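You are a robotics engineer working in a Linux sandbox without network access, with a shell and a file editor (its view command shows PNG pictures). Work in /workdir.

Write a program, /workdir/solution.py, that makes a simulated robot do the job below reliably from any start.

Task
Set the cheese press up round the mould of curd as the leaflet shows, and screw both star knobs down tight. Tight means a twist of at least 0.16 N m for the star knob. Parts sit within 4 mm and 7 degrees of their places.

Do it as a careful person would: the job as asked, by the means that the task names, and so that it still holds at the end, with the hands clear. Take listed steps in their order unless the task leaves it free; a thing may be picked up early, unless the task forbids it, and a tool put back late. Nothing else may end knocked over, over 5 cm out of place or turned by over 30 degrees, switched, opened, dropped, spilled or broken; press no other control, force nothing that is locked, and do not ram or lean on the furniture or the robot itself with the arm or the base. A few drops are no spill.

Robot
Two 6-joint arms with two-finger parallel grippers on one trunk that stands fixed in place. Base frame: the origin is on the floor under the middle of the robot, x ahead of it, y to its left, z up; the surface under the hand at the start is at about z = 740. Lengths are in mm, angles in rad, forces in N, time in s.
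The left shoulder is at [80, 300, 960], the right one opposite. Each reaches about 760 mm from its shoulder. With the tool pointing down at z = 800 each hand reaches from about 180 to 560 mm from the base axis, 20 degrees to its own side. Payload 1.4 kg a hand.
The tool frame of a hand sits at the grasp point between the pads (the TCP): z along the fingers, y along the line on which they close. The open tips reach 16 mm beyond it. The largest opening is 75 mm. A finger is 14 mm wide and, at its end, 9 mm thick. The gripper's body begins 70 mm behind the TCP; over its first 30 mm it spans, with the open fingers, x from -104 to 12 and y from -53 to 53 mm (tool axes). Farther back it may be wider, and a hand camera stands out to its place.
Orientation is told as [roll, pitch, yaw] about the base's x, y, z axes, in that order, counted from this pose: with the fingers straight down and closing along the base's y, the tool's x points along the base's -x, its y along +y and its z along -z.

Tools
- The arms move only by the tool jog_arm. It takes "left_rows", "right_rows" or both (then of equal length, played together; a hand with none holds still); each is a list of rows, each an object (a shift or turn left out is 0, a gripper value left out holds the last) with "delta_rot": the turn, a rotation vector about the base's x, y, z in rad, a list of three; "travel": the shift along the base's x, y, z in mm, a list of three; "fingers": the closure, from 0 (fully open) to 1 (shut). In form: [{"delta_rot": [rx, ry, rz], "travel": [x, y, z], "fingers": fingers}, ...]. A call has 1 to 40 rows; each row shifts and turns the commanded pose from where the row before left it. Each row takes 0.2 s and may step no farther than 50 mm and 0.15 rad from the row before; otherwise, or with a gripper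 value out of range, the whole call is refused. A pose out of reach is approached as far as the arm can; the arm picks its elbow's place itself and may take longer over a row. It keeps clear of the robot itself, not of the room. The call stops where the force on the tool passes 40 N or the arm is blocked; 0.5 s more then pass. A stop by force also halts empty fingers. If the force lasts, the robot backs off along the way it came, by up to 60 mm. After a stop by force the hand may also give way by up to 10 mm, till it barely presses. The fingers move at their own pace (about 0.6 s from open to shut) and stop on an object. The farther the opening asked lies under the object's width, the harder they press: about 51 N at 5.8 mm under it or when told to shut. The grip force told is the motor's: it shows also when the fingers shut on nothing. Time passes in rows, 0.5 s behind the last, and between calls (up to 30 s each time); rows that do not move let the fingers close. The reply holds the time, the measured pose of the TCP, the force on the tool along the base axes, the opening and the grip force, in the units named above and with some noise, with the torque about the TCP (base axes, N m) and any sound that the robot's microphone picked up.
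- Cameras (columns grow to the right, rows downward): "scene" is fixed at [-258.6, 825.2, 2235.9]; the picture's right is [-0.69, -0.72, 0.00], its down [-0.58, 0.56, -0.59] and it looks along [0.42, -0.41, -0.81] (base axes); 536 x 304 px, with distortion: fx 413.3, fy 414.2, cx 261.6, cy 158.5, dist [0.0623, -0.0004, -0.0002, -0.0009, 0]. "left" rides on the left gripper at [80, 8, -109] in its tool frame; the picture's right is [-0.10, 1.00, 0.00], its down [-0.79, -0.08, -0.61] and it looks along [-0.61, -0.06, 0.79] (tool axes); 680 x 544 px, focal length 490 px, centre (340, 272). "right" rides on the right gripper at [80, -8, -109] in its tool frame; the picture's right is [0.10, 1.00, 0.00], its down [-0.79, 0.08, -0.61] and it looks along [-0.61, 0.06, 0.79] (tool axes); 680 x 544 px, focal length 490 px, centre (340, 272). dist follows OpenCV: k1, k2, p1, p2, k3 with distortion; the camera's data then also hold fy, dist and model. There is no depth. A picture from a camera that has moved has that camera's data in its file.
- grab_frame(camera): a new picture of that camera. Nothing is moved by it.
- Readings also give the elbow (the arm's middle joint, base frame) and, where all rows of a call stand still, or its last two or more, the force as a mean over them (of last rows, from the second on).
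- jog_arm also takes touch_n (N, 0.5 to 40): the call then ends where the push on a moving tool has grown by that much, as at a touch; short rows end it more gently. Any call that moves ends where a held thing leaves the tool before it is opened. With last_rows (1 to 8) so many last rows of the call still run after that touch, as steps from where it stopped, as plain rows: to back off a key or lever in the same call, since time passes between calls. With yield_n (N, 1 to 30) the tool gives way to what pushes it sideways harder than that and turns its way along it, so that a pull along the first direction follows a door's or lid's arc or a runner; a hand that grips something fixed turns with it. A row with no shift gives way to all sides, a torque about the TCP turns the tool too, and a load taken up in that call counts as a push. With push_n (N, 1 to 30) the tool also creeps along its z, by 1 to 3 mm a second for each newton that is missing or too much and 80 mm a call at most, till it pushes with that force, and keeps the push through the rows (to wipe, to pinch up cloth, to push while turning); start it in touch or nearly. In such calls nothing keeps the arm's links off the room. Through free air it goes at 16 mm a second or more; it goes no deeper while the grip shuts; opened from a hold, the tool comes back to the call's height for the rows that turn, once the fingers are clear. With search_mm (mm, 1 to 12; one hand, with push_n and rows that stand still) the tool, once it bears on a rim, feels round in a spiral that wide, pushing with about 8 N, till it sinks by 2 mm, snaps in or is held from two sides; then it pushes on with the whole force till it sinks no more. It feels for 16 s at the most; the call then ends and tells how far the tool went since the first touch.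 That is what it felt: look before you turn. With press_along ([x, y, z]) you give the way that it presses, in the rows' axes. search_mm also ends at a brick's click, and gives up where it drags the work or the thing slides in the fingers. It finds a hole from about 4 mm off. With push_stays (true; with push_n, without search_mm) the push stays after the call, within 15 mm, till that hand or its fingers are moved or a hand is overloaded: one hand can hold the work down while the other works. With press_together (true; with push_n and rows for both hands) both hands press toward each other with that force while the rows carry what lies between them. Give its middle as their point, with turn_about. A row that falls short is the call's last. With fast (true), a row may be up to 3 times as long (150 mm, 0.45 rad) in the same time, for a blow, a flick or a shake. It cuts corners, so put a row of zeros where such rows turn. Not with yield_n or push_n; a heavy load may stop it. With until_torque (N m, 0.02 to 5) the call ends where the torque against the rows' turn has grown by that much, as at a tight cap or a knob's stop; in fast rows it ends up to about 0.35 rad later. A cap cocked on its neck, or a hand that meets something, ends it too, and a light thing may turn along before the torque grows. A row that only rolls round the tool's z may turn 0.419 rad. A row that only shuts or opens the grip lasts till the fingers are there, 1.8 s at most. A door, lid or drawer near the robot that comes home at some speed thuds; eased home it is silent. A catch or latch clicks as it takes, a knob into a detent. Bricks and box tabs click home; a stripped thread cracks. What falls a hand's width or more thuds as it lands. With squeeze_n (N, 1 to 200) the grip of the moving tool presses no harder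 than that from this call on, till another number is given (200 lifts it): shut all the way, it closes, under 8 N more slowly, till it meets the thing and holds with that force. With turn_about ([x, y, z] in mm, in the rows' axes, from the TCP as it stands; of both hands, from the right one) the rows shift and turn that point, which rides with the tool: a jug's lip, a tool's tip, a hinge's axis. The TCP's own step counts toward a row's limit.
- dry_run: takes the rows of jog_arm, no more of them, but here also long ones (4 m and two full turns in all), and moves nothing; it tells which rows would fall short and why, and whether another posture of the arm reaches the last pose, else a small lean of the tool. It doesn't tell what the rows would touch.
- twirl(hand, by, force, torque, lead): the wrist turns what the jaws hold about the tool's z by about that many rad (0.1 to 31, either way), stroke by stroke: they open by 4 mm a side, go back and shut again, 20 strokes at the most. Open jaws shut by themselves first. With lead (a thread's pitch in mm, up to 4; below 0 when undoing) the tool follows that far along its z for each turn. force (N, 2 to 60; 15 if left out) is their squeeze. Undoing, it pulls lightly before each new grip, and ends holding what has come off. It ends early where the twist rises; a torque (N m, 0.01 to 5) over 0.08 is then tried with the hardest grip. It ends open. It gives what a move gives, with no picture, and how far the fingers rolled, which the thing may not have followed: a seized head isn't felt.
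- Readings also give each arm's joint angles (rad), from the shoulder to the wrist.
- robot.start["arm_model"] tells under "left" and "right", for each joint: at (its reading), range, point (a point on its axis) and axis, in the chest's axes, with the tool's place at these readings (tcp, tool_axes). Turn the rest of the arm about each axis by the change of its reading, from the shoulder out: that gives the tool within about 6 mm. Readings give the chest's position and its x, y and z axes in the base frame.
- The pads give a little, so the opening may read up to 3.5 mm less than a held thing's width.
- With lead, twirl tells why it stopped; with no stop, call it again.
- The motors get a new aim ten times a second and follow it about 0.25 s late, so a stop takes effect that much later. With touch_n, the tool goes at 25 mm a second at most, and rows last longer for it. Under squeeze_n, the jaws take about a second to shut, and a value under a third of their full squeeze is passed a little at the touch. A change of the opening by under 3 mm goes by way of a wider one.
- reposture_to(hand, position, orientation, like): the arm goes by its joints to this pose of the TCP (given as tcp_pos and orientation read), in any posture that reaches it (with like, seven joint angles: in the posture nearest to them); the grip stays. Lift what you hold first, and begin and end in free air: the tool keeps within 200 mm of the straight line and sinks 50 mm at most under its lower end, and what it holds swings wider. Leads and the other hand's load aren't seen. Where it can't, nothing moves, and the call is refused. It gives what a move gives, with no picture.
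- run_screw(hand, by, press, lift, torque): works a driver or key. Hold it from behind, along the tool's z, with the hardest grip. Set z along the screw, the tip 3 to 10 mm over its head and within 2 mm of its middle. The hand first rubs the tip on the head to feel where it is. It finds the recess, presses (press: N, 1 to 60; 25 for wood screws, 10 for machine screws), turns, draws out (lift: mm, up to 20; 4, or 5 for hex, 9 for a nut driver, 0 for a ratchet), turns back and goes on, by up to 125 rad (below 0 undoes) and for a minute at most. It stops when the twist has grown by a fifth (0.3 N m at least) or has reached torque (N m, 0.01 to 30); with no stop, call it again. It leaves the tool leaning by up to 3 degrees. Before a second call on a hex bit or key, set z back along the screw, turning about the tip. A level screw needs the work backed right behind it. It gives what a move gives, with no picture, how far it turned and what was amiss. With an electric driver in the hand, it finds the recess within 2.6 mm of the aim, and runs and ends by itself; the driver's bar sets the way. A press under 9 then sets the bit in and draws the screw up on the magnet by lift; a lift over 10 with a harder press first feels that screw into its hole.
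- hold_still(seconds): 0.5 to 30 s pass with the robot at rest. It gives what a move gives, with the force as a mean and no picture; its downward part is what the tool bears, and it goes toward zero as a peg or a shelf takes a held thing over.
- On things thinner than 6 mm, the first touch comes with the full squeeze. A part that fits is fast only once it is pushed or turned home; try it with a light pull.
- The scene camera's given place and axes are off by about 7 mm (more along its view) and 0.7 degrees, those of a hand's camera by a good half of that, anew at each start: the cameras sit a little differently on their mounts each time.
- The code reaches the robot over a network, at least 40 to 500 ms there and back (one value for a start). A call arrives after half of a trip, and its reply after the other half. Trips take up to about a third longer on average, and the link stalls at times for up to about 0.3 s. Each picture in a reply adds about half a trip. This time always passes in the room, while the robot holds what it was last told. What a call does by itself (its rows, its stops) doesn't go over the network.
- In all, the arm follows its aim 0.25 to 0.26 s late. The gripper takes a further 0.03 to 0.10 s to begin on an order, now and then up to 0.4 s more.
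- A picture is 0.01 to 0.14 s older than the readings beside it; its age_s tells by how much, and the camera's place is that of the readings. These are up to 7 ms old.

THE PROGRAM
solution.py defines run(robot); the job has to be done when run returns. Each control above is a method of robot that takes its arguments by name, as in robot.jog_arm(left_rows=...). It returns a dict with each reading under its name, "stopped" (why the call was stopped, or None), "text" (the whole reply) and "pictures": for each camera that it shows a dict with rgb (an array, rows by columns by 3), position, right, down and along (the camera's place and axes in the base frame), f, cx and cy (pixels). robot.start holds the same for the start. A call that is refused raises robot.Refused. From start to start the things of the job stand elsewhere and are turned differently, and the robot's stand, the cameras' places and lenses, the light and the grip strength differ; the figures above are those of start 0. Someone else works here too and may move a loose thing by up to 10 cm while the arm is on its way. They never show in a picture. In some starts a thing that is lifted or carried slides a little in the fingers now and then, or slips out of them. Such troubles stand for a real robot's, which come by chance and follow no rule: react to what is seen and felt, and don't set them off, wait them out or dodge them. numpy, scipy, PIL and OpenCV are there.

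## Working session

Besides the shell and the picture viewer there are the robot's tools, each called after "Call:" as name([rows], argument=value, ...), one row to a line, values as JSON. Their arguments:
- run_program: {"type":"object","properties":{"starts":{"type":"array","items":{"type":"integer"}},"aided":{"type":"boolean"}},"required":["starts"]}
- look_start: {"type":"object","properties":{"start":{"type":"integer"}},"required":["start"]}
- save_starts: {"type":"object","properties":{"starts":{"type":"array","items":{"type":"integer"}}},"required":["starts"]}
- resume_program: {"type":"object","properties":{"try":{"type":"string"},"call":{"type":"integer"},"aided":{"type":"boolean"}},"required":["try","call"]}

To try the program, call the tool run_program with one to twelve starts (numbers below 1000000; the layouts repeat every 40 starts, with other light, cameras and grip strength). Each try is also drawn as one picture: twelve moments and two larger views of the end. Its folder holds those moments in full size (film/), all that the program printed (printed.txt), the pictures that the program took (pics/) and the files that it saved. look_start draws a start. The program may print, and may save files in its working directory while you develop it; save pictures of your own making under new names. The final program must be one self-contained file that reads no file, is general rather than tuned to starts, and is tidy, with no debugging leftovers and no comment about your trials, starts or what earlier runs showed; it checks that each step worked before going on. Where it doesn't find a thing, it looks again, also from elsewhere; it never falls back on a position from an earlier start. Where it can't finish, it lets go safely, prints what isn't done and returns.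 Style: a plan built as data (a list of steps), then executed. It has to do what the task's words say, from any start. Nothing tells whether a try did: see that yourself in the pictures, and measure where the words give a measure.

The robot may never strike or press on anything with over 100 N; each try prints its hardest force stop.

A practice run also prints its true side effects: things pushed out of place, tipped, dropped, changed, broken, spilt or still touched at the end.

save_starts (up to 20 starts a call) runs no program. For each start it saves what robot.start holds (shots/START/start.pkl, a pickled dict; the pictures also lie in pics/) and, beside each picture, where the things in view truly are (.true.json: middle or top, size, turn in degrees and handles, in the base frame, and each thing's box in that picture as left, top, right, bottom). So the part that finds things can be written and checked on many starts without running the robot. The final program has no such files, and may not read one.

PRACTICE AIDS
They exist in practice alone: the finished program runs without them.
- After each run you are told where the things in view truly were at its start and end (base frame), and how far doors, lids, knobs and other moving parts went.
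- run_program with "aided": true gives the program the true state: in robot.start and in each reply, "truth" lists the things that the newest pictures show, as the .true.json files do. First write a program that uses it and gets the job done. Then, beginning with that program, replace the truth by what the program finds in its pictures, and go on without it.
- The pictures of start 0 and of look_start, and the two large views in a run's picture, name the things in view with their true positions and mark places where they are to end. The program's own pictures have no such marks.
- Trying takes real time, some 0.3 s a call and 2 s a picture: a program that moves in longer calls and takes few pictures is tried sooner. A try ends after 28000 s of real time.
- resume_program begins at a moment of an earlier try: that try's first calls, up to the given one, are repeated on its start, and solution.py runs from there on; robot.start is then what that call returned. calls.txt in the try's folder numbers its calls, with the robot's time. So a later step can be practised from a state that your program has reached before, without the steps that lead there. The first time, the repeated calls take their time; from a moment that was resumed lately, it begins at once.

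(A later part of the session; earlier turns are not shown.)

Call:
run_program(starts=[240,243,246,249,252,255,258,261,264,267,270,273])

```text
start 240: the program ran to its end; ended at 1168 s after 537 calls; force stops 0; side effects: none; picture: runs/032_start240/film.png
truly, at the start (base frame, mm): whey tray middle [490.0, 323.0, 751.0], turned 111.0 degrees; curd mould middle [718.0, 278.0, 779.0], turned -130.0 degrees; press follower middle [665.0, 431.0, 763.0], turned 3.0 degrees; pusher block middle [404.0, 453.0, 761.0], turned -157.0 degrees; pressure bar middle [434.0, 109.0, 749.0], turned -95.0 degrees; brass collar middle [480.0, -186.0, 748.0], turned 23.0 degrees; press spring middle [419.0, -253.0, 756.0], turned -88.0 degrees; brass collar middle [500.0, -123.0, 748.0], turned -106.0 degrees; star knob middle [476.0, -267.0, 754.0], turned 58.0 degrees; star knob middle [417.0, -150.0, 754.0], turned -136.0 degrees; cream spout middle [427.0, -470.0, 757.0], turned 100.0 degrees; skim milk spout middle [263.0, -525.0, 757.0], turned 82.0 degrees; tap plug middle [493.0, -605.0, 799.0], turned 90.0 degrees; tap block middle [493.0, -605.0, 754.0], turned 90.0 degrees; separator leaflet middle [697.0, -580.0, 873.0], turned -90.0 degrees; press leaflet middle [750.0, -50.0, 873.0], turned -89.0 degrees
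truly, at the end (base frame, mm): whey tray middle [554.0, 95.0, 773.0], turned 166.0 degrees; curd mould middle [554.0, 95.0, 806.0], turned -100.0 degrees; pressure bar middle [553.0, 95.0, 882.0], turned -90.0 degrees; brass collar middle [553.0, 7.0, 931.0], turned 63.0 degrees; press spring middle [552.0, 6.0, 907.0], turned -58.0 degrees; star knob middle [553.0, 7.0, 954.0], turned -95.0 degrees; cream spout middle [427.0, -470.0, 757.0], turned 100.0 degrees; skim milk spout middle [263.0, -525.0, 757.0], turned 82.0 degrees; tap plug middle [493.0, -605.0, 799.0], turned 90.0 degrees; tap block middle [493.0, -605.0, 754.0], turned 90.0 degrees; separator drum middle [248.0, -730.0, 778.0], turned 90.0 degrees; separator leaflet middle [697.0, -580.0, 873.0], turned -90.0 degrees; linen tray middle [388.0, 752.0, 758.0], turned -90.0 degrees

start 243: the program ran to its end; ended at 1105 s after 480 calls; force stops 0; side effects: none; picture: runs/032_start243/film.png
truly, at the start (base frame, mm): whey tray middle [360.0, 318.0, 751.0], turned 87.0 degrees; curd mould middle [632.0, 252.0, 779.0], turned -158.0 degrees; press follower middle [537.0, 367.0, 763.0], turned 92.0 degrees; pusher block middle [411.0, 464.0, 761.0], turned 133.0 degrees; pressure bar middle [319.0, 80.0, 749.0], turned -97.0 degrees; press spring middle [363.0, -82.0, 756.0], turned -127.0 degrees; brass collar middle [470.0, -54.0, 748.0], turned 179.0 degrees; press spring middle [289.0, -145.0, 756.0], turned 93.0 degrees; brass collar middle [338.0, -168.0, 748.0], turned -173.0 degrees; star knob middle [396.0, -231.0, 754.0], turned -91.0 degrees; star knob middle [465.0, -225.0, 754.0], turned -27.0 degrees; cream spout middle [327.0, -470.0, 757.0], turned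 100.0 degrees; tap plug middle [393.0, -605.0, 799.0], turned 90.0 degrees; tap block middle [393.0, -605.0, 754.0], turned 90.0 degrees; separator leaflet middle [597.0, -580.0, 873.0], turned -90.0 degrees; press leaflet middle [644.0, -55.0, 873.0], turned -90.0 degrees
truly, at the end (base frame, mm): whey tray middle [454.0, 95.0, 773.0], turned 23.0 degrees; curd mould middle [455.0, 95.0, 806.0], turned -109.0 degrees; press follower middle [454.0, 95.0, 842.0], turned 61.0 degrees; pusher block middle [454.0, 95.0, 852.0], turned 73.0 degrees; pressure bar middle [454.0, 95.0, 882.0], turned -90.0 degrees; brass collar middle [453.0, 183.0, 931.0], turned 119.0 degrees; press spring middle [452.0, 8.0, 907.0], turned 109.0 degrees; brass collar middle [453.0, 7.0, 931.0], turned -142.0 degrees; star knob middle [453.0, 183.0, 954.0], turned 112.0 degrees; star knob middle [453.0, 7.0, 954.0], turned 173.0 degrees; cream spout middle [327.0, -470.0, 757.0], turned 100.0 degrees; skim milk spout middle [163.0, -525.0, 757.0], turned 82.0 degrees; separator leaflet middle [597.0, -580.0, 873.0], turned -90.0 degrees; linen tray middle [288.0, 752.0, 758.0], turned -90.0 degrees

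start 246: the program ran to its end; ended at 1147 s after 545 calls; force stops 0; side effects: none; picture: runs/032_start246/film.png
truly, at the start (base frame, mm): whey tray middle [320.0, 284.0, 751.0], turned 83.0 degrees; curd mould middle [591.0, 201.0, 779.0], turned 55.0 degrees; press follower middle [517.0, 340.0, 763.0], turned -134.0 degrees; pusher block middle [295.0, 405.0, 761.0], turned -135.0 degrees; pressure bar middle [260.0, -25.0, 749.0], turned -88.0 degrees; press spring middle [302.0, -241.0, 756.0], turned 81.0 degrees; brass collar middle [381.0, -118.0, 748.0], turned 157.0 degrees; press spring middle [295.0, -169.0, 756.0], turned -7.0 degrees; brass collar middle [325.0, -93.0, 748.0], turned 121.0 degrees; star knob middle [344.0, -291.0, 754.0], turned 82.0 degrees; star knob middle [424.0, -184.0, 754.0], turned 146.0 degrees; press leaflet middle [587.0, -107.0, 873.0], turned -91.0 degrees; cream spout middle [277.0, -520.0, 757.0], turned 100.0 degrees; separator leaflet middle [547.0, -630.0, 873.0], turned -90.0 degrees; tap block middle [343.0, -655.0, 754.0], turned 90.0 degrees
truly, at the end (base frame, mm): whey tray middle [404.0, 44.0, 773.0], turned 75.0 degrees; curd mould middle [404.0, 44.0, 806.0], turned 72.0 degrees; press follower middle [404.0, 45.0, 842.0], turned -175.0 degrees; pusher block middle [405.0, 45.0, 852.0], turned -128.0 degrees; pressure bar middle [404.0, 45.0, 882.0], turned -90.0 degrees; press spring middle [403.0, -42.0, 907.0], turned 90.0 degrees; brass collar middle [403.0, -42.0, 931.0], turned 143.0 degrees; press spring middle [401.0, 133.0, 907.0], turned 27.0 degrees; brass collar middle [403.0, 132.0, 931.0], turned 130.0 degrees; star knob middle [403.0, -43.0, 954.0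], turned -67.0 degrees; star knob middle [403.0, 133.0, 954.0], turned 6.0 degrees; cream spout middle [277.0, -520.0, 757.0], turned 100.0 degrees; separator leaflet middle [547.0, -630.0, 873.0], turned -90.0 degrees; linen tray middle [238.0, 702.0, 758.0], turned -90.0 degrees; press leaflet middle [587.0, -107.0, 873.0], turned -91.0 degrees
While trying to fit the whey tray: the left hand has no clear way.
While trying to fit the whey tray: the whey tray has slid in the fingers.
While trying to fit the mould: the mould slipped out of the left hand.
While trying to fit the pusher block: the pusher block slipped out of the left hand.

start 249: the program ran to its end; ended at 904 s after 495 calls; force stops 0; side effects: none; picture: runs/032_start249/film.png
truly, at the start (base frame, mm): whey tray middle [400.0, 103.0, 751.0], turned 86.0 degrees; curd mould middle [603.0, 41.0, 779.0], turned 91.0 degrees; press follower middle [527.0, 151.0, 763.0], turned -90.0 degrees; pusher block middle [529.0, 249.0, 761.0], turned -6.0 degrees; pressure bar middle [364.0, -105.0, 749.0], turned -93.0 degrees; press spring middle [342.0, -458.0, 756.0], turned 83.0 degrees; brass collar middle [482.0, -277.0, 748.0], turned -18.0 degrees; press spring middle [334.0, -329.0, 756.0], turned 125.0 degrees; brass collar middle [369.0, -388.0, 748.0], turned 104.0 degrees; star knob middle [461.0, -372.0, 754.0], turned -168.0 degrees; star knob middle [461.0, -464.0, 754.0], turned 32.0 degrees; linen tray middle [338.0, 552.0, 758.0], turned -90.0 degrees; press leaflet middle [697.0, -277.0, 873.0], turned -90.0 degrees; cream spout middle [377.0, -670.0, 757.0], turned 100.0 degrees
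truly, at the end (base frame, mm): whey tray middle [404.0, -12.0, 772.0], turned 95.0 degrees; curd mould middle [603.0, 41.0, 779.0], turned 91.0 degrees; press follower middle [527.0, 151.0, 763.0], turned -90.0 degrees; pusher block middle [529.0, 249.0, 761.0], turned -6.0 degrees; pressure bar middle [364.0, -105.0, 749.0], turned -93.0 degrees; press spring middle [342.0, -458.0, 756.0], turned 83.0 degrees; brass collar middle [482.0, -277.0, 748.0], turned -18.0 degrees; press spring middle [334.0, -329.0, 756.0], turned 125.0 degrees; brass collar middle [369.0, -388.0, 748.0], turned 104.0 degrees; star knob middle [461.0, -372.0, 754.0], turned -168.0 degrees; star knob middle [461.0, -464.0, 754.0], turned 32.0 degrees; linen tray middle [338.0, 552.0, 758.0], turned -90.0 degrees; cream spout middle [377.0, -670.0, 757.0], turned 100.0 degrees; press leaflet middle [697.0, -277.0, 873.0], turned -90.0 degrees
While trying to fit the whey tray: the whey tray slipped out of the right hand.
While trying to fit the whey tray: no whey tray was found.
While trying to fit the whey tray: no whey tray was found.
While trying to fit the whey tray: no whey tray was found.
While trying to fit the whey tray: no whey tray was found.
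While trying to fit the whey tray: no whey tray was found.
While trying to fit the whey tray: the whey tray is not where it was.
While trying to fit the whey tray: the whey tray is not where it was.
Giving up: it was not possible to fit the whey tray. Not done: fit the whey tray; fit the mould; fit the follower; fit the pusher block; fit the bar; fit the spring on the left rod; fit the spring on the right rod; fit the collar on the left rod; fit the collar on the right rod; fit the star knob on the left rod; fit the star knob on the right rod; tighten the knob on the left rod; tighten the knob on the right rod.

start 252: the program ran to its end; ended at 1224 s after 576 calls; force stops 0; side effects: none; picture: runs/032_start252/film.png
truly, at the start (base frame, mm): whey tray middle [468.0, 289.0, 751.0], turned 175.0 degrees; curd mould middle [693.0, 243.0, 779.0], turned -54.0 degrees; press follower middle [638.0, 383.0, 763.0], turned -91.0 degrees; pusher block middle [454.0, 440.0, 761.0], turned 32.0 degrees; pressure bar middle [397.0, 26.0, 749.0], turned -97.0 degrees; press spring middle [459.0, -255.0, 756.0], turned -138.0 degrees; brass collar middle [505.0, -164.0, 748.0], turned -26.0 degrees; press spring middle [409.0, -198.0, 756.0], turned 54.0 degrees; star knob middle [564.0, -116.0, 754.0], turned -84.0 degrees; star knob middle [528.0, -258.0, 754.0], turned -120.0 degrees; cream spout middle [427.0, -520.0, 757.0], turned 100.0 degrees; skim milk spout middle [263.0, -575.0, 757.0], turned 82.0 degrees; tap plug middle [493.0, -655.0, 799.0], turned 90.0 degrees; tap block middle [493.0, -655.0, 754.0], turned 90.0 degrees; press leaflet middle [744.0, -105.0, 873.0], turned -90.0 degrees; linen tray middle [388.0, 702.0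, 758.0], turned -90.0 degrees
truly, at the end (base frame, mm): whey tray middle [554.0, 44.0, 773.0], turned -133.0 degrees; curd mould middle [553.0, 45.0, 806.0], turned -5.0 degrees; press follower middle [554.0, 45.0, 842.0], turned -130.0 degrees; pusher block middle [554.0, 45.0, 852.0], turned -49.0 degrees; pressure bar middle [552.0, 44.0, 882.0], turned -90.0 degrees; press spring middle [554.0, -42.0, 907.0], turned -113.0 degrees; brass collar middle [554.0, -43.0, 931.0], turned -15.0 degrees; press spring middle [551.0, 133.0, 907.0], turned 94.0 degrees; brass collar middle [553.0, 133.0, 931.0], turned 27.0 degrees; star knob middle [553.0, 133.0, 954.0], turned 5.0 degrees; star knob middle [553.0, -43.0, 954.0], turned 73.0 degrees; cream spout middle [427.0, -520.0, 757.0], turned 100.0 degrees; skim milk spout middle [263.0, -575.0, 757.0], turned 82.0 degrees; tap plug middle [493.0, -655.0, 799.0], turned 90.0 degrees; tap block middle [493.0, -655.0, 754.0], turned 90.0 degrees; linen tray middle [388.0, 702.0, 758.0], turned -90.0 degrees
While trying to fit the mould: the mould has slid in the fingers.
While trying to fit the follower: the follower is not where it was.

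start 255: the program ran to its end; ended at 1215 s after 551 calls; force stops 0; side effects: none; picture: runs/032_start255/film.png
truly, at the start (base frame, mm): whey tray middle [371.0, 122.0, 751.0], turned -11.0 degrees; curd mould middle [523.0, 155.0, 779.0], turned -121.0 degrees; press follower middle [710.0, 99.0, 763.0], turned 18.0 degrees; pusher block middle [429.0, 268.0, 761.0], turned 79.0 degrees; pressure bar middle [392.0, -145.0, 749.0], turned 80.0 degrees; press spring middle [524.0, -466.0, 756.0], turned -137.0 degrees; brass collar middle [316.0, -99.0, 748.0], turned 62.0 degrees; press spring middle [542.0, -281.0, 756.0], turned 173.0 degrees; brass collar middle [376.0, -478.0, 748.0], turned 72.0 degrees; star knob middle [430.0, -391.0, 754.0], turned -135.0 degrees; star knob middle [400.0, -302.0, 754.0], turned 105.0 degrees; linen tray middle [338.0, 552.0, 758.0], turned -90.0 degrees; press leaflet middle [694.0, -255.0, 873.0], turned -90.0 degrees; cream spout middle [377.0, -670.0, 757.0], turned 100.0 degrees
truly, at the end (base frame, mm): whey tray middle [502.0, -106.0, 773.0], turned -43.0 degrees; curd mould middle [503.0, -105.0, 806.0], turned -153.0 degrees; press follower middle [504.0, -105.0, 842.0], turned 8.0 degrees; pusher block middle [505.0, -105.0, 852.0], turned 59.0 degrees; pressure bar middle [503.0, -106.0, 882.0], turned -90.0 degrees; press spring middle [502.0, -194.0, 907.0], turned -89.0 degrees; brass collar middle [504.0, -17.0, 931.0], turned 53.0 degrees; press spring middle [502.0, -17.0, 907.0], turned -154.0 degrees; brass collar middle [502.0, -193.0, 931.0], turned 122.0 degrees; star knob middle [503.0, -193.0, 954.0], turned 79.0 degrees; star knob middle [503.0, -17.0,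 954.0], turned -40.0 degrees; cream spout middle [377.0, -670.0, 757.0], turned 100.0 degrees; press leaflet middle [694.0, -255.0, 873.0], turned -90.0 degrees
While trying to fit the whey tray: the fingers missed the whey tray.
While trying to fit the mould: the mould has slid in the fingers.

start 258: the program ran to its end; ended at 1243 s after 512 calls; force stops 0; side effects: none; picture: runs/032_start258/film.png
truly, at the start (base frame, mm): whey tray middle [544.0, 152.0, 751.0], turned -172.0 degrees; curd mould middle [736.0, 124.0, 779.0], turned -52.0 degrees; press follower middle [527.0, 313.0, 763.0], turned 141.0 degrees; pusher block middle [766.0, 245.0, 761.0], turned -125.0 degrees; pressure bar middle [426.0, -39.0, 749.0], turned -94.0 degrees; press spring middle [429.0, -181.0, 756.0], turned 64.0 degrees; brass collar middle [447.0, -255.0, 748.0], turned -141.0 degrees; press spring middle [493.0, -342.0, 756.0], turned 81.0 degrees; brass collar middle [573.0, -371.0, 748.0], turned 9.0 degrees; star knob middle [586.0, -213.0, 754.0], turned 116.0 degrees; star knob middle [513.0, -269.0, 754.0], turned -3.0 degrees; linen tray middle [388.0, 602.0, 758.0], turned -90.0 degrees; press leaflet middle [743.0, -188.0, 873.0], turned -93.0 degrees; cream spout middle [427.0, -620.0, 757.0], turned 100.0 degrees; skim milk spout middle [263.0, -675.0, 757.0], turned 82.0 degrees
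truly, at the end (base frame, mm): whey tray middle [553.0, -55.0, 773.0], turned 152.0 degrees; curd mould middle [553.0, -56.0, 806.0], turned -30.0 degrees; press follower middle [554.0, -56.0, 842.0], turned 102.0 degrees; pusher block middle [554.0, -55.0, 852.0], turned -155.0 degrees; pressure bar middle [553.0, -54.0, 882.0], turned -90.0 degrees; press spring middle [552.0, 34.0, 907.0], turned 83.0 degrees; brass collar middle [553.0, 32.0, 931.0], turned -121.0 degrees; press spring middle [554.0, -143.0, 907.0], turned 107.0 degrees; brass collar middle [554.0, -142.0, 931.0], turned 29.0 degrees; star knob middle [553.0, 33.0, 954.0], turned -99.0 degrees; star knob middle [553.0, -143.0, 954.0], turned -162.0 degrees; linen tray middle [388.0, 602.0, 758.0], turned -90.0 degrees; cream spout middle [427.0, -620.0, 757.0], turned 100.0 degrees; skim milk spout middle [263.0, -675.0, 757.0], turned 82.0 degrees; tap plug middle [493.0, -755.0, 799.0], turned 90.0 degrees
While trying to fit the bar: the bar is not where it was.

start 261: the program ran to its end; ended at 1184 s after 597 calls; force stops 0; side effects: none; picture: runs/032_start261/film.png
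truly, at the start (base frame, mm): whey tray middle [449.0, 145.0, 751.0], turned 85.0 degrees; curd mould middle [701.0, 71.0, 779.0], turned 44.0 degrees; press follower middle [580.0, 276.0, 763.0], turned -83.0 degrees; pusher block middle [592.0, 102.0, 761.0], turned 178.0 degrees; pressure bar middle [416.0, -87.0, 749.0], turned -93.0 degrees; press spring middle [520.0, -353.0, 756.0], turned -51.0 degrees; brass collar middle [398.0, -441.0, 748.0], turned 54.0 degrees; press spring middle [552.0, -444.0, 756.0], turned -141.0 degrees; brass collar middle [433.0, -382.0, 748.0], turned -101.0 degrees; star knob middle [419.0, -253.0, 754.0], turned 137.0 degrees; star knob middle [580.0, -327.0, 754.0], turned 70.0 degrees; skim milk spout middle [263.0, -725.0, 757.0], turned 82.0 degrees; cream spout middle [427.0, -670.0, 757.0], turned 100.0 degrees; linen tray middle [388.0, 552.0, 758.0], turned -90.0 degrees; tap plug middle [493.0, -805.0, 799.0], turned 90.0 degrees; tap block middle [493.0, -805.0, 754.0], turned 90.0 degrees
truly, at the end (base frame, mm): whey tray middle [554.0, -105.0, 773.0], turned 93.0 degrees; curd mould middle [554.0, -104.0, 806.0], turned 45.0 degrees; press follower middle [554.0, -105.0, 842.0], turned -114.0 degrees; pusher block middle [555.0, -106.0, 852.0], turned 159.0 degrees; pressure bar middle [554.0, -106.0, 882.0], turned -90.0 degrees; press spring middle [554.0, -17.0, 907.0], turned -10.0 degrees; brass collar middle [553.0, -194.0, 931.0], turned 55.0 degrees; press spring middle [552.0, -192.0, 907.0], turned -115.0 degrees; brass collar middle [552.0, -17.0, 931.0], turned -61.0 degrees; star knob middle [553.0, -17.0, 954.0], turned -22.0 degrees; star knob middle [553.0, -193.0, 954.0], turned -97.0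 degrees; cream spout middle [427.0, -670.0, 757.0], turned 100.0 degrees; skim milk spout middle [263.0, -725.0, 757.0], turned 82.0 degrees
While trying to fit the whey tray: the fingers missed the whey tray.
While trying to fit the mould: the mould slipped out of the left hand.
While trying to fit the collar on the left rod: the collar slipped out of the right hand.

start 264: the program ran to its end; ended at 1321 s after 547 calls; force stops 0; side effects: none; picture: runs/032_start264/film.png
truly, at the start (base frame, mm): whey tray middle [325.0, 176.0, 751.0], turned 22.0 degrees; curd mould middle [562.0, 150.0, 779.0], turned -133.0 degrees; press follower middle [489.0, 274.0, 763.0], turned -81.0 degrees; pusher block middle [346.0, 326.0, 761.0], turned 118.0 degrees; pressure bar middle [321.0, -44.0, 749.0], turned -107.0 degrees; press spring middle [320.0, -317.0, 756.0], turned 177.0 degrees; brass collar middle [356.0, -391.0, 748.0], turned -78.0 degrees; press spring middle [474.0, -276.0, 756.0], turned 127.0 degrees; brass collar middle [377.0, -263.0, 748.0], turned -141.0 degrees; star knob middle [471.0, -207.0, 754.0], turned 85.0 degrees; star knob middle [423.0, -351.0, 754.0], turned 50.0 degrees; press leaflet middle [635.0, -206.0, 873.0], turned -93.0 degrees; linen tray middle [288.0, 602.0, 758.0], turned -90.0 degrees; cream spout middle [327.0, -620.0, 757.0], turned 100.0 degrees
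truly, at the end (base frame, mm): whey tray middle [453.0, -56.0, 773.0], turned 17.0 degrees; curd mould middle [452.0, -56.0, 806.0], turned -178.0 degrees; press follower middle [453.0, -56.0, 842.0], turned -116.0 degrees; pusher block middle [453.0, -55.0, 852.0], turned 77.0 degrees; pressure bar middle [453.0, -56.0, 882.0], turned -90.0 degrees; press spring middle [451.0, -143.0, 907.0], turned 154.0 degrees; brass collar middle [453.0, -144.0, 931.0], turned -39.0 degrees; press spring middle [451.0, 32.0, 907.0], turned 161.0 degrees; brass collar middle [452.0, 33.0, 931.0], turned -103.0 degrees; star knob middle [453.0, 33.0, 954.0], turned -140.0 degrees; star knob middle [453.0, -143.0, 954.0], turned -96.0 degrees; linen tray middle [288.0, 602.0, 758.0], turned -90.0 degrees; cream spout middle [327.0, -620.0, 757.0], turned 100.0 degrees; press leaflet middle [635.0, -206.0, 873.0], turned -93.0 degrees; tap plug middle [393.0, -755.0, 799.0], turned 90.0 degrees
While trying to fit the follower: the follower is not where it was.
While trying to fit the collar on the left rod: the collar slipped out of the right hand.
While trying to fit the collar on the left rod: the collar slipped out of the right hand.

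start 267: the program ran to its end; ended at 999 s after 493 calls; force stops 0; side effects: none; picture: runs/032_start267/film.png
truly, at the start (base frame, mm): whey tray middle [390.0, 384.0, 751.0], turned -84.0 degrees; curd mould middle [529.0, 241.0, 779.0], turned 107.0 degrees; press follower middle [532.0, 399.0, 763.0], turned -170.0 degrees; pusher block middle [657.0, 354.0, 761.0], turned 123.0 degrees; pressure bar middle [348.0, 68.0, 749.0], turned -88.0 degrees; press spring middle [531.0, -154.0, 756.0], turned 40.0 degrees; brass collar middle [393.0, -285.0, 748.0], turned 26.0 degrees; press spring middle [371.0, -205.0, 756.0], turned -159.0 degrees; brass collar middle [473.0, -315.0, 748.0], turned 61.0 degrees; star knob middle [540.0, -89.0, 754.0], turned -46.0 degrees; star knob middle [372.0, -97.0, 754.0], turned -41.0 degrees; cream spout middle [377.0, -520.0, 757.0], turned 100.0 degrees; press leaflet middle [699.0, -54.0, 873.0], turned -90.0 degrees; separator leaflet middle [647.0, -630.0, 873.0], turned -90.0 degrees; linen tray middle [338.0, 702.0, 758.0], turned -90.0 degrees
truly, at the end (base frame, mm): whey tray middle [503.0, 45.0, 773.0], turned -53.0 degrees; curd mould middle [503.0, 45.0, 806.0], turned 156.0 degrees; press follower middle [503.0, 45.0, 842.0], turned 151.0 degrees; pusher block middle [502.0, 45.0, 852.0], turned 83.0 degrees; pressure bar middle [504.0, 45.0, 882.0], turned -90.0 degrees; press spring middle [504.0, -44.0, 907.0], turned 49.0 degrees; brass collar middle [503.0, 132.0, 931.0], turned 66.0 degrees; press spring middle [503.0, 133.0, 907.0], turned -128.0 degrees; brass collar middle [504.0, -43.0, 931.0], turned 91.0 degrees; star knob middle [503.0, 133.0, 954.0],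 turned 89.0 degrees; star knob middle [503.0, -43.0, 954.0], turned 140.0 degrees; cream spout middle [377.0, -520.0, 757.0], turned 100.0 degrees; tap block middle [443.0, -655.0, 754.0], turned 90.0 degrees; linen tray middle [338.0, 702.0, 758.0], turned -90.0 degrees; separator leaflet middle [647.0, -630.0, 873.0], turned -90.0 degrees
While trying to fit the spring on the left rod: the spring is not where it was.

start 270: the program ran to its end; ended at 1038 s after 472 calls; force stops 0; side effects: none; picture: runs/032_start270/film.png
truly, at the start (base frame, mm): whey tray middle [398.0, 228.0, 751.0], turned 79.0 degrees; curd mould middle [668.0, 153.0, 779.0], turned -178.0 degrees; press follower middle [596.0, 306.0, 763.0], turned 18.0 degrees; pusher block middle [394.0, 360.0, 761.0], turned 100.0 degrees; pressure bar middle [368.0, -72.0, 749.0], turned -77.0 degrees; press spring middle [416.0, -239.0, 756.0], turned 35.0 degrees; brass collar middle [485.0, -164.0, 748.0], turned 148.0 degrees; press spring middle [536.0, -376.0, 756.0], turned 57.0 degrees; brass collar middle [371.0, -273.0, 748.0], turned -178.0 degrees; star knob middle [434.0, -363.0, 754.0], turned 87.0 degrees; star knob middle [508.0, -294.0, 754.0], turned 124.0 degrees; cream spout middle [377.0, -570.0, 757.0], turned 100.0 degrees; press leaflet middle [692.0, -136.0, 873.0], turned -88.0 degrees; linen tray middle [338.0, 652.0, 758.0], turned -90.0 degrees; tap plug middle [443.0, -705.0, 799.0], turned 90.0 degrees; skim milk spout middle [213.0, -625.0, 757.0], turned 82.0 degrees
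truly, at the end (base frame, mm): curd mould middle [502.0, -5.0, 806.0], turned 160.0 degrees; pusher block middle [504.0, -4.0, 852.0], turned 60.0 degrees; pressure bar middle [503.0, -5.0, 882.0], turned -90.0 degrees; press spring middle [503.0, 82.0, 907.0], turned 85.0 degrees; brass collar middle [503.0, 82.0, 931.0], turned 128.0 degrees; press spring middle [502.0, -93.0, 907.0], turned 93.0 degrees; brass collar middle [503.0, -92.0, 931.0], turned -168.0 degrees; star knob middle [503.0, -93.0, 954.0], turned -46.0 degrees; star knob middle [503.0, 83.0, 954.0], turned -11.0 degrees; cream spout middle [377.0, -570.0, 757.0], turned 100.0 degrees; linen tray middle [338.0, 652.0, 758.0], turned -90.0 degrees; skim milk spout middle [213.0, -625.0, 757.0], turned 82.0 degrees; tap plug middle [443.0, -705.0, 799.0], turned 90.0 degrees; tap block middle [443.0, -705.0, 754.0], turned 90.0 degrees
While trying to fit the mould: the mould is not where it was.

start 273: the program ran to its end; ended at 979 s after 472 calls; force stops 0; side effects: none; picture: runs/032_start273/film.png
truly, at the start (base frame, mm): whey tray middle [267.0, 278.0, 751.0], turned 142.0 degrees; curd mould middle [519.0, 201.0, 779.0], turned -18.0 degrees; press follower middle [558.0, 357.0, 763.0], turned -168.0 degrees; pusher block middle [263.0, 417.0, 761.0], turned -88.0 degrees; pressure bar middle [268.0, 47.0, 749.0], turned -90.0 degrees; press spring middle [275.0, -114.0, 756.0], turned 3.0 degrees; brass collar middle [427.0, -120.0, 748.0], turned 20.0 degrees; press spring middle [345.0, -290.0, 756.0], turned -10.0 degrees; brass collar middle [320.0, -236.0, 748.0], turned 24.0 degrees; star knob middle [278.0, -165.0, 754.0], turned -7.0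 degrees; star knob middle [388.0, -214.0, 754.0], turned 82.0 degrees; press leaflet middle [594.0, -105.0, 873.0], turned -90.0 degrees; cream spout middle [277.0, -520.0, 757.0], turned 100.0 degrees; separator leaflet middle [547.0, -630.0, 873.0], turned -90.0 degrees; tap plug middle [343.0, -655.0, 799.0], turned 90.0 degrees; tap block middle [343.0, -655.0, 754.0], turned 90.0 degrees
truly, at the end (base frame, mm): whey tray middle [403.0, 46.0, 773.0], turned 107.0 degrees; curd mould middle [403.0, 45.0, 806.0], turned -76.0 degrees; press follower middle [404.0, 44.0, 842.0], turned 151.0 degrees; pusher block middle [405.0, 45.0, 852.0], turned 163.0 degrees; pressure bar middle [404.0, 45.0, 882.0], turned -90.0 degrees; brass collar middle [402.0, 133.0, 931.0], turned 5.0 degrees; press spring middle [402.0, -44.0, 907.0], turned 53.0 degrees; brass collar middle [404.0, -43.0, 931.0], turned 54.0 degrees; star knob middle [403.0, 133.0, 954.0], turned -145.0 degrees; star knob middle [403.0, -43.0, 954.0], turned -79.0 degrees; cream spout middle [277.0, -520.0, 757.0], turned 100.0 degrees; tap plug middle [343.0, -655.0, 799.0], turned 90.0 degrees; separator leaflet middle [547.0, -630.0, 873.0], turned -90.0 degrees; skim milk spout middle [113.0, -575.0, 757.0], turned 82.0 degrees; linen tray middle [238.0, 702.0, 758.0], turned -90.0 degrees; press leaflet middle [594.0, -105.0, 873.0], turned -90.0 degrees
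While trying to fit the collar on the left rod: the collar is not where it was.
```

View /workdir/runs/032_start249/film.png

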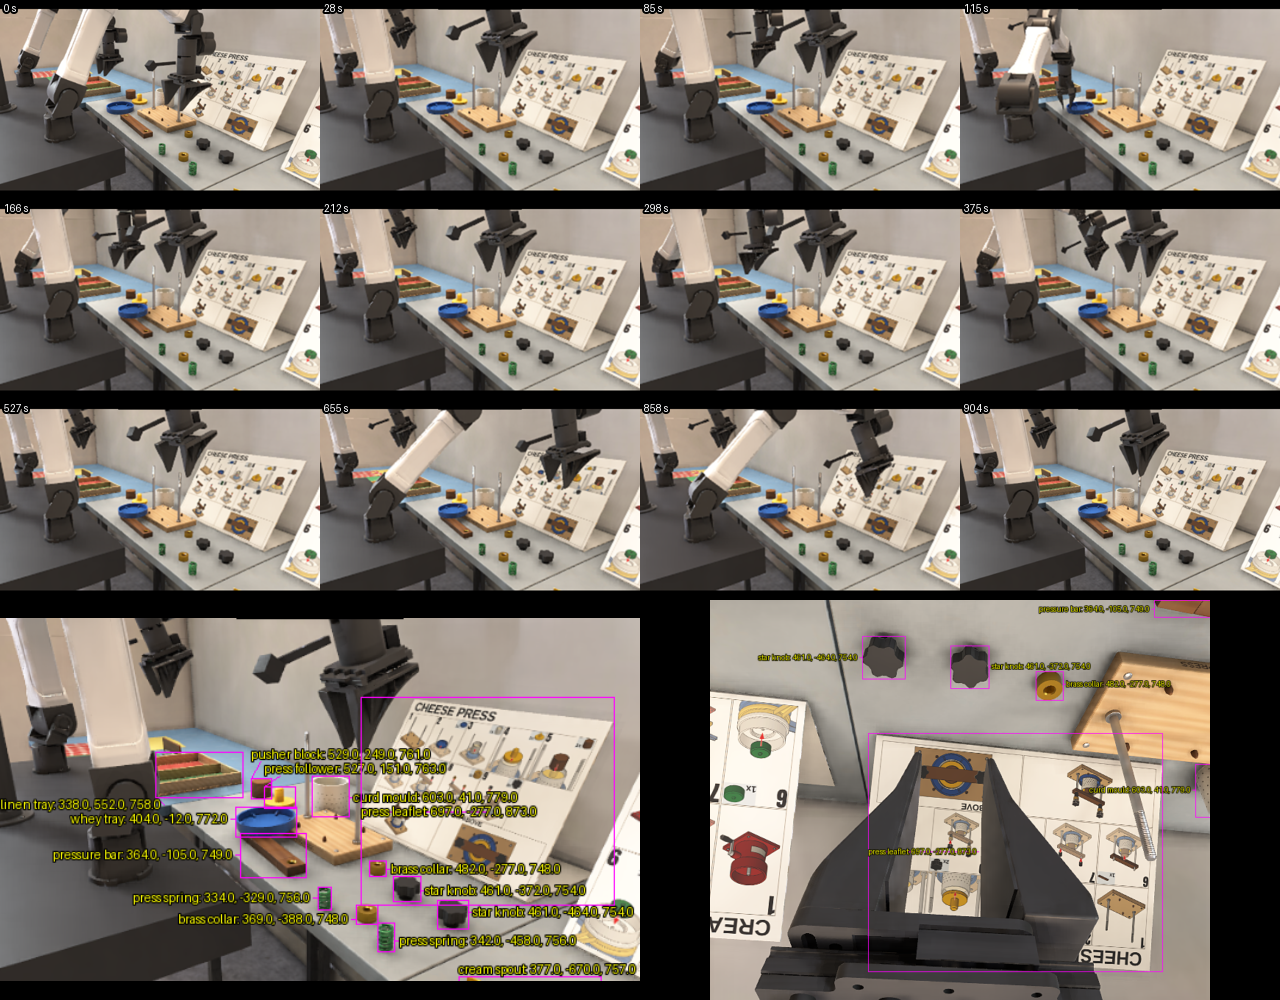

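```bash
cd /workdir; ls runs/032_start249 runs/032_start249/film; ls runs/032_start249/pics | grep png | tr '\n' ' '; sed -n 50,130p runs/032_start249/calls.txt | cut -c1-150
```

```text
runs/032_start249:
calls.txt
film
film.png
pics
printed.txt
solution.py

runs/032_start249/film:
00_0s.png
01_28s.png
02_85s.png
03_115s.png
04_166s.png
05_212s.png
06_298s.png
07_375s.png
08_527s.png
09_655s.png
10_858s.png
11_904s.png
000_left.png 000_right.png 000_scene.png 006_left.png 009_left.png 011_left.png 014_left.png 016_left.png 020_right.png 023_right.png 025_right.png 028_right.png 030_right.png 033_right.png 035_right.png 038_right.png 040_right.png 043_right.png 047_left.png 049_left.png 052_left.png 054_left.png 057_left.png 059_left.png 064_right.png 067_right.png 072_right.png 078_right.png 080_right.png 083_right.png 085_right.png 087_right.png 090_right.png 093_left.png 096_left.png 098_left.png 100_left.png 102_left.png 105_left.png 107_left.png 109_left.png 111_left.png 114_left.png 117_right.png 120_right.png 122_right.png 125_right.png 127_right.png 129_right.png 131_right.png 135_left.png 137_left.png 139_left.png 141_left.png 144_left.png 146_left.png 148_left.png 151_left.png 153_left.png 155_left.png 159_right.png 161_right.png 163_right.png 165_right.png 168_right.png 170_right.png 172_right.png 174_right.png 176_right.png 179_right.png 182_left.png 184_left.png 186_left.png 188_left.png 191_left.png 193_left.png 195_left.png 197_left.png 199_left.png 202_left.png 205_right.png 207_right.png 210_right.png 212_right.png 214_right.png 216_right.png 218_right.png 222_left.png 224_left.png 226_left.png 228_left.png 230_left.png 232_left.png 235_left.png 237_left.png 239_left.png 241_left.png 244_right.png 247_right.png 249_right.png 251_right.png 253_right.png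 255_right.png 257_right.png 259_right.png 261_right.png 264_right.png 267_left.png 269_left.png 271_left.png 273_left.png 275_left.png 277_left.png 280_left.png 282_left.png 284_left.png 286_left.png 289_right.png 291_right.png 294_right.png 296_right.png 298_right.png 300_right.png 302_right.png 305_left.png 307_left.png 309_left.png 312_left.png 314_left.png 316_left.png 318_left.png 320_left.png 322_left.png 324_left.png 328_right.png 330_right.png 332_right.png 334_right.png 336_right.png 338_right.png 340_right.png 342_right.png 344_right.png 347_right.png 349_right.png 351_right.png 353_right.png 355_right.png 357_right.png 359_right.png 361_right.png 364_right.png 367_left.png 369_left.png 371_left.png 373_left.png 375_left.png 377_left.png 379_left.png 381_left.png 384_left.png 386_left.png 389_right.png 391_right.png 393_right.png 395_right.png 397_right.png 399_right.png 401_right.png 404_right.png 406_right.png 408_right.png 411_left.png 413_left.png 415_left.png 417_left.png 419_left.png 421_left.png 423_left.png 425_left.png 427_left.png 430_left.png 433_right.png 435_right.png 437_right.png 439_right.png 441_right.png 443_right.png 445_right.png 449_left.png 451_left.png 453_left.png 455_left.png 457_left.png 459_left.png 461_left.png 463_left.png 465_left.png 467_left.png 470_right.png 473_right.png 475_right.png 477_right.png 479_right.png 481_right.png 483_right.png 485_right.png 487_right.png 489_right.png 492_left.png 494_left.png 496_left.png 498_left.png 501_left.png 503_left.png 505_left.png 508_left.png 510_left.png 512_left.png 515_right.png 517_right.png 519_right.png 521_right.png 524_right.png 526_right.png 528_right.png 531_left.png 534_right.png 537_right.png 540_right.png 543_right.png 50 111.6 s jog_arm
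51 111.8 s grab_frame
52 114.8 s jog_arm
53 115.0 s grab_frame
54 116.7 s jog_arm
55 118.0 s jog_arm
56 119.5 s jog_arm
57 120.9 s jog_arm
58 121.1 s grab_frame
59 124.8 s jog_arm
60 127.7 s jog_arm
61 129.2 s jog_arm
62 129.4 s grab_frame
63 132.5 s jog_arm
64 132.7 s grab_frame
65 135.6 s jog_arm
66 135.8 s grab_frame
67 137.6 s jog_arm
68 137.8 s grab_frame
69 139.8 s jog_arm
70 140.0 s grab_frame
71 144.0 s jog_arm
72 144.1 s grab_frame
73 147.2 s jog_arm
74 149.7 s jog_arm
75 150.0 s grab_frame
76 153.4 s jog_arm
77 153.5 s grab_frame
78 155.7 s jog_arm
79 155.8 s grab_frame
80 157.8 s jog_arm
81 158.0 s grab_frame
82 161.2 s jog_arm
83 161.4 s grab_frame
84 165.7 s jog_arm
85 165.9 s grab_frame
86 168.6 s jog_arm
87 168.7 s grab_frame
88 171.3 s jog_arm
89 171.5 s grab_frame
90 173.5 s jog_arm
91 173.7 s grab_frame
92 178.1 s jog_arm
93 178.2 s grab_frame
94 182.6 s jog_arm
95 184.9 s jog_arm
96 185.3 s grab_frame
97 189.7 s jog_arm
98 189.9 s grab_frame
99 196.4 s jog_arm
100 196.6 s grab_frame
101 200.0 s jog_arm
102 200.2 s grab_frame
103 202.2 s jog_arm
104 202.4 s grab_frame
105 204.3 s jog_arm
106 204.5 s grab_frame
107 208.3 s jog_arm
108 208.5 s grab_frame
109 212.1 s jog_arm
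110 215.4 s jog_arm
111 215.6 s grab_frame
112 218.2 s jog_arm
113 218.4 s grab_frame
114 220.4 s jog_arm
115 220.5 s grab_frame
116 223.1 s jog_arm
117 223.3 s grab_frame
118 226.2 s jog_arm
119 226.4 s grab_frame
120 231.2 s jog_arm
121 231.3 s grab_frame
122 235.8 s jog_arm
123 235.9 s grab_frame
124 238.7 s jog_arm
125 238.8 s grab_frame
126 241.6 s jog_arm
127 241.8 s grab_frame
128 245.8 s jog_arm
129 245.9 s grab_frame
130 251.2 s jog_arm
```

```bash
cd /workdir; grep -h "slipped out" runs/0*/printed.txt | sed 's/.*: the //; s/ of the.*//' | sort | uniq -c; echo; grep -l "Giving up" runs/0*/printed.txt | tr '\n' ' '; echo; for f in $(grep -l "slipped out" runs/0*/lines.txt 2>/dev/null); do echo "== $f"; grep -B3 "TROUBLE.*slipped out" $f | grep -v TEXT | cut -c1-110 | tail -8; done | head -120
```

```text
      8 collar slipped out
      2 mould slipped out
      1 pusher block slipped out
      1 whey tray slipped out

runs/014_start42/printed.txt runs/014_start61/printed.txt runs/014_start65/printed.txt runs/014_start71/printed.txt runs/017_start83/printed.txt runs/017_start86/printed.txt runs/018_start58/printed.txt runs/022_start101/printed.txt runs/022_start103/printed.txt runs/026_start160/printed.txt runs/026_start198/printed.txt runs/032_start249/printed.txt 
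== runs/017_start92/lines.txt
[289]   open r 0 -> 27.4 56.1 
[290]   mv r 1 [ 504. -164.  787.] err [-6.1 -2.5 -8.9] [-0.3  1.3  0.1] F [-0.4, -0.1, -1.9] w 27.4  
[291]  load shift [-0.1  0.   0.1] turn [-0.2 -0.   0.1] sc 0.81 fill 0.91 n97 
[292] TROUBLE the collar slipped out of the right hand
== runs/024_start124/lines.txt
[279]  match collar [ 454.3 -249.1  742.5] y-0.0 l0.0 shift [-0.9 -0.3  1.3] sc 0.93 fill 0.89 n97
[280]   mv r 1 [ 451. -250.  762.] err [ 0.8 -0.3  0. ] [ 0.2 -0.1  0.1] F [-0.7, 0.6, 0.7] w 52.6  
[281]   open r 0 -> 28.0 50.1 
[282] TROUBLE the collar slipped out of the right hand
== runs/025_start150/lines.txt
[304]   open r 0 -> 27.4 55.2 
[305]   mv r 1 [ 370. -273.  786.] err [-3.8 -0.2 -3.5] [-0.   0.8  0.1] F [-0.2, -1.7, -1.8] w 27.4  
[306]  load shift [-0.   0.2  0.2] turn [-0.1  0.1  0.1] sc 0.83 fill 0.89 n98 
[307] TROUBLE the collar slipped out of the right hand
== runs/030_start215/lines.txt
[306]  match collar [ 378.7 -479.8  740.4] y0.0 l0.0 shift [-0.4  1.1  0.4] sc 0.91 fill 0.91 n97
[307]   mv r 1 [ 375. -478.  760.] err [ 1.1 -1.   0.2] [-0.2 -0.2  0.2] F [1.1, -0.3, -0.4] w 53.2  
[308]   open r 0 -> 27.0 59.9 
[309] TROUBLE the collar slipped out of the right hand
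== runs/030_start237/lines.txt
[315]  match collar [ 425.6 -364.3  742.6] y-0.0 l0.0 shift [-0.3  0.7  0.4] sc 0.93 fill 0.90 n97
[316]   mv r 1 [ 421. -364.  762.] err [-0.3 -1.  -1. ] [ 0.3  0.5 -0.2] F [0.1, 0.6, -0.7] w 52.4  
[317]   open r 0 -> 27.7 49.8 
[318] TROUBLE the collar slipped out of the right hand
```

```bash
cd /workdir; cat dev/rp.py | head -60; cat dev/restate.py; cat runs/032_start249/pics/078_right.json 2>/dev/null | head -30; ls runs/032_start249/pics | head -12
```

```text
"""offline access to a run: from rp import *; R=Run('008'); R.view(53)"""
from fin import *
from PIL import Image
import os
class Run:
    def __init__(s,d):
        s.d=d if '/' in d else sorted(glob.glob(f'/workdir/runs/{d}*'))[-1];s.L=pickle.load(open(s.d+'/log.pkl','rb'))
        S=[pickle.load(open(f,'rb')) for f in glob.glob(s.d+'/state*.pkl')];g={}
        exec([l for l in open(s.d+'/solution.py') if l.startswith('RESUME=')][0],g);s.n0=0
        if g['RESUME']: S.append(pickle.loads(g['RESUME']));s.n0=S[-1]['n']
        s.S=S=sorted(S,key=lambda x:x['n'])
        own=[i+s.n0 for i,e in enumerate(s.L) if e[0]=='grab_frame'];F=sorted(glob.glob(s.d+'/pics/*.png'),key=lambda f:int(f.split('/')[-1].split('_')[0]))
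        s.files=dict(zip(own[::-1],F[::-1]));s.M={};s.grey={}
        if S:
            st=S[0]
            s.press=s.press0=Pose(*st['press'])
            for sd,(q,e,g) in st['hands'].items(): s.M[sd]=ArmModel(sd);s.M[sd].set_errors(np.r_[e,np.zeros(20-len(e))]);s.grey[sd]=g
            if len(e)<20: s.recal()
    def recal(s):
        f=s.d+'/recal.pkl'
        if not os.path.exists(f):
            S=[]
            for sd in SIDES:
                ns=[n for n in sorted(s.files) if s.L[n][1]['camera']==sd and n<24];k=0
                for n in ns:
                    v=s.view(n);x=sight_press(v,s.press)
                    if x and k<5: S.append(x);k+=1
                S+=[x for x in (sight_fingers(s.view(n)) for n in ns[:3]) if x][:2]
            p,ms=calibrate(list(s.M.values()),S,s.press);pickle.dump((p.p,p.R,{sd:m.errors for sd,m in s.M.items()}),open(f,'wb'))
        p,R,E=pickle.load(open(f,'rb'));s.press=Pose(p,R)
        for sd in SIDES: s.M[sd].set_errors(E[sd])
    def room(s,n):
        st=[x for x in s.S if x['n']<=n][-1];r=Room();r.press=s.press
        r.fixtures=[STAND,Body(PRESS,r.press),Body(NEIGHBOURS,r.press),Body(LEAFLET,Pose(*st['leaf']))]
        r.things=[Thing([p for p in PARTS if p.name==nm][0],s.press@s.press0.inverse()@Pose(*p),d,f) for nm,p,d,f in st['things']];return r
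    def reply(s,n): return next(e[2] for e in s.L[n-s.n0::-1] if 'left_tcp_pos' in e[2])
    def joints(s,n,sd): return joints_for(sd,reading(s.reply(n),sd))
    def view(s,n):
        e=s.L[n-s.n0];sd=e[1]['camera'];r=s.reply(n);pic=dict(e[2]['pictures'][sd],rgb=np.array(Image.open(s.files[n]).convert('RGB')))
        v=View(pic,s.M[sd],s.joints(n,sd),r[sd+'_gripper_width'],s.grey[sd]);v.rgb=pic['rgb'];return v
def ps(p): return f"{p.p.round(1)} y{heading(p.R[:,0])/DEG:.1f} l{lean(p.R)/DEG:.1f}"
"""restate.py run K N -> dev/st.pkl: room state K, arms as at call N"""
import sys,pickle
d,k,n=sys.argv[1],sys.argv[2],int(sys.argv[3])
st=pickle.load(open(f'runs/{d}/state{k}.pkl','rb'));L=pickle.load(open(f'runs/{d}/log.pkl','rb'))
st['n']=n;st['reply']={a:b for a,b in next(e[2] for e in L[n::-1] if 'left_tcp_pos' in e[2]).items() if a!='pictures'}
pickle.dump(st,open('dev/st.pkl','wb'))
{"position": [314.5, -161.5, 1017.4], "right": [-0.6161, 0.7875, 0.0202], "down": [0.5805, 0.4365, 0.6874], "along": [0.5324, 0.4351, -0.7261], "f": 489.8, "cx": 340.0, "cy": 272.0, "age_s": 0.025}000_left.json
000_left.png
000_right.json
000_right.png
000_scene.json
000_scene.png
006_left.json
006_left.png
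009_left.json
009_left.png
011_left.json
011_left.png
```

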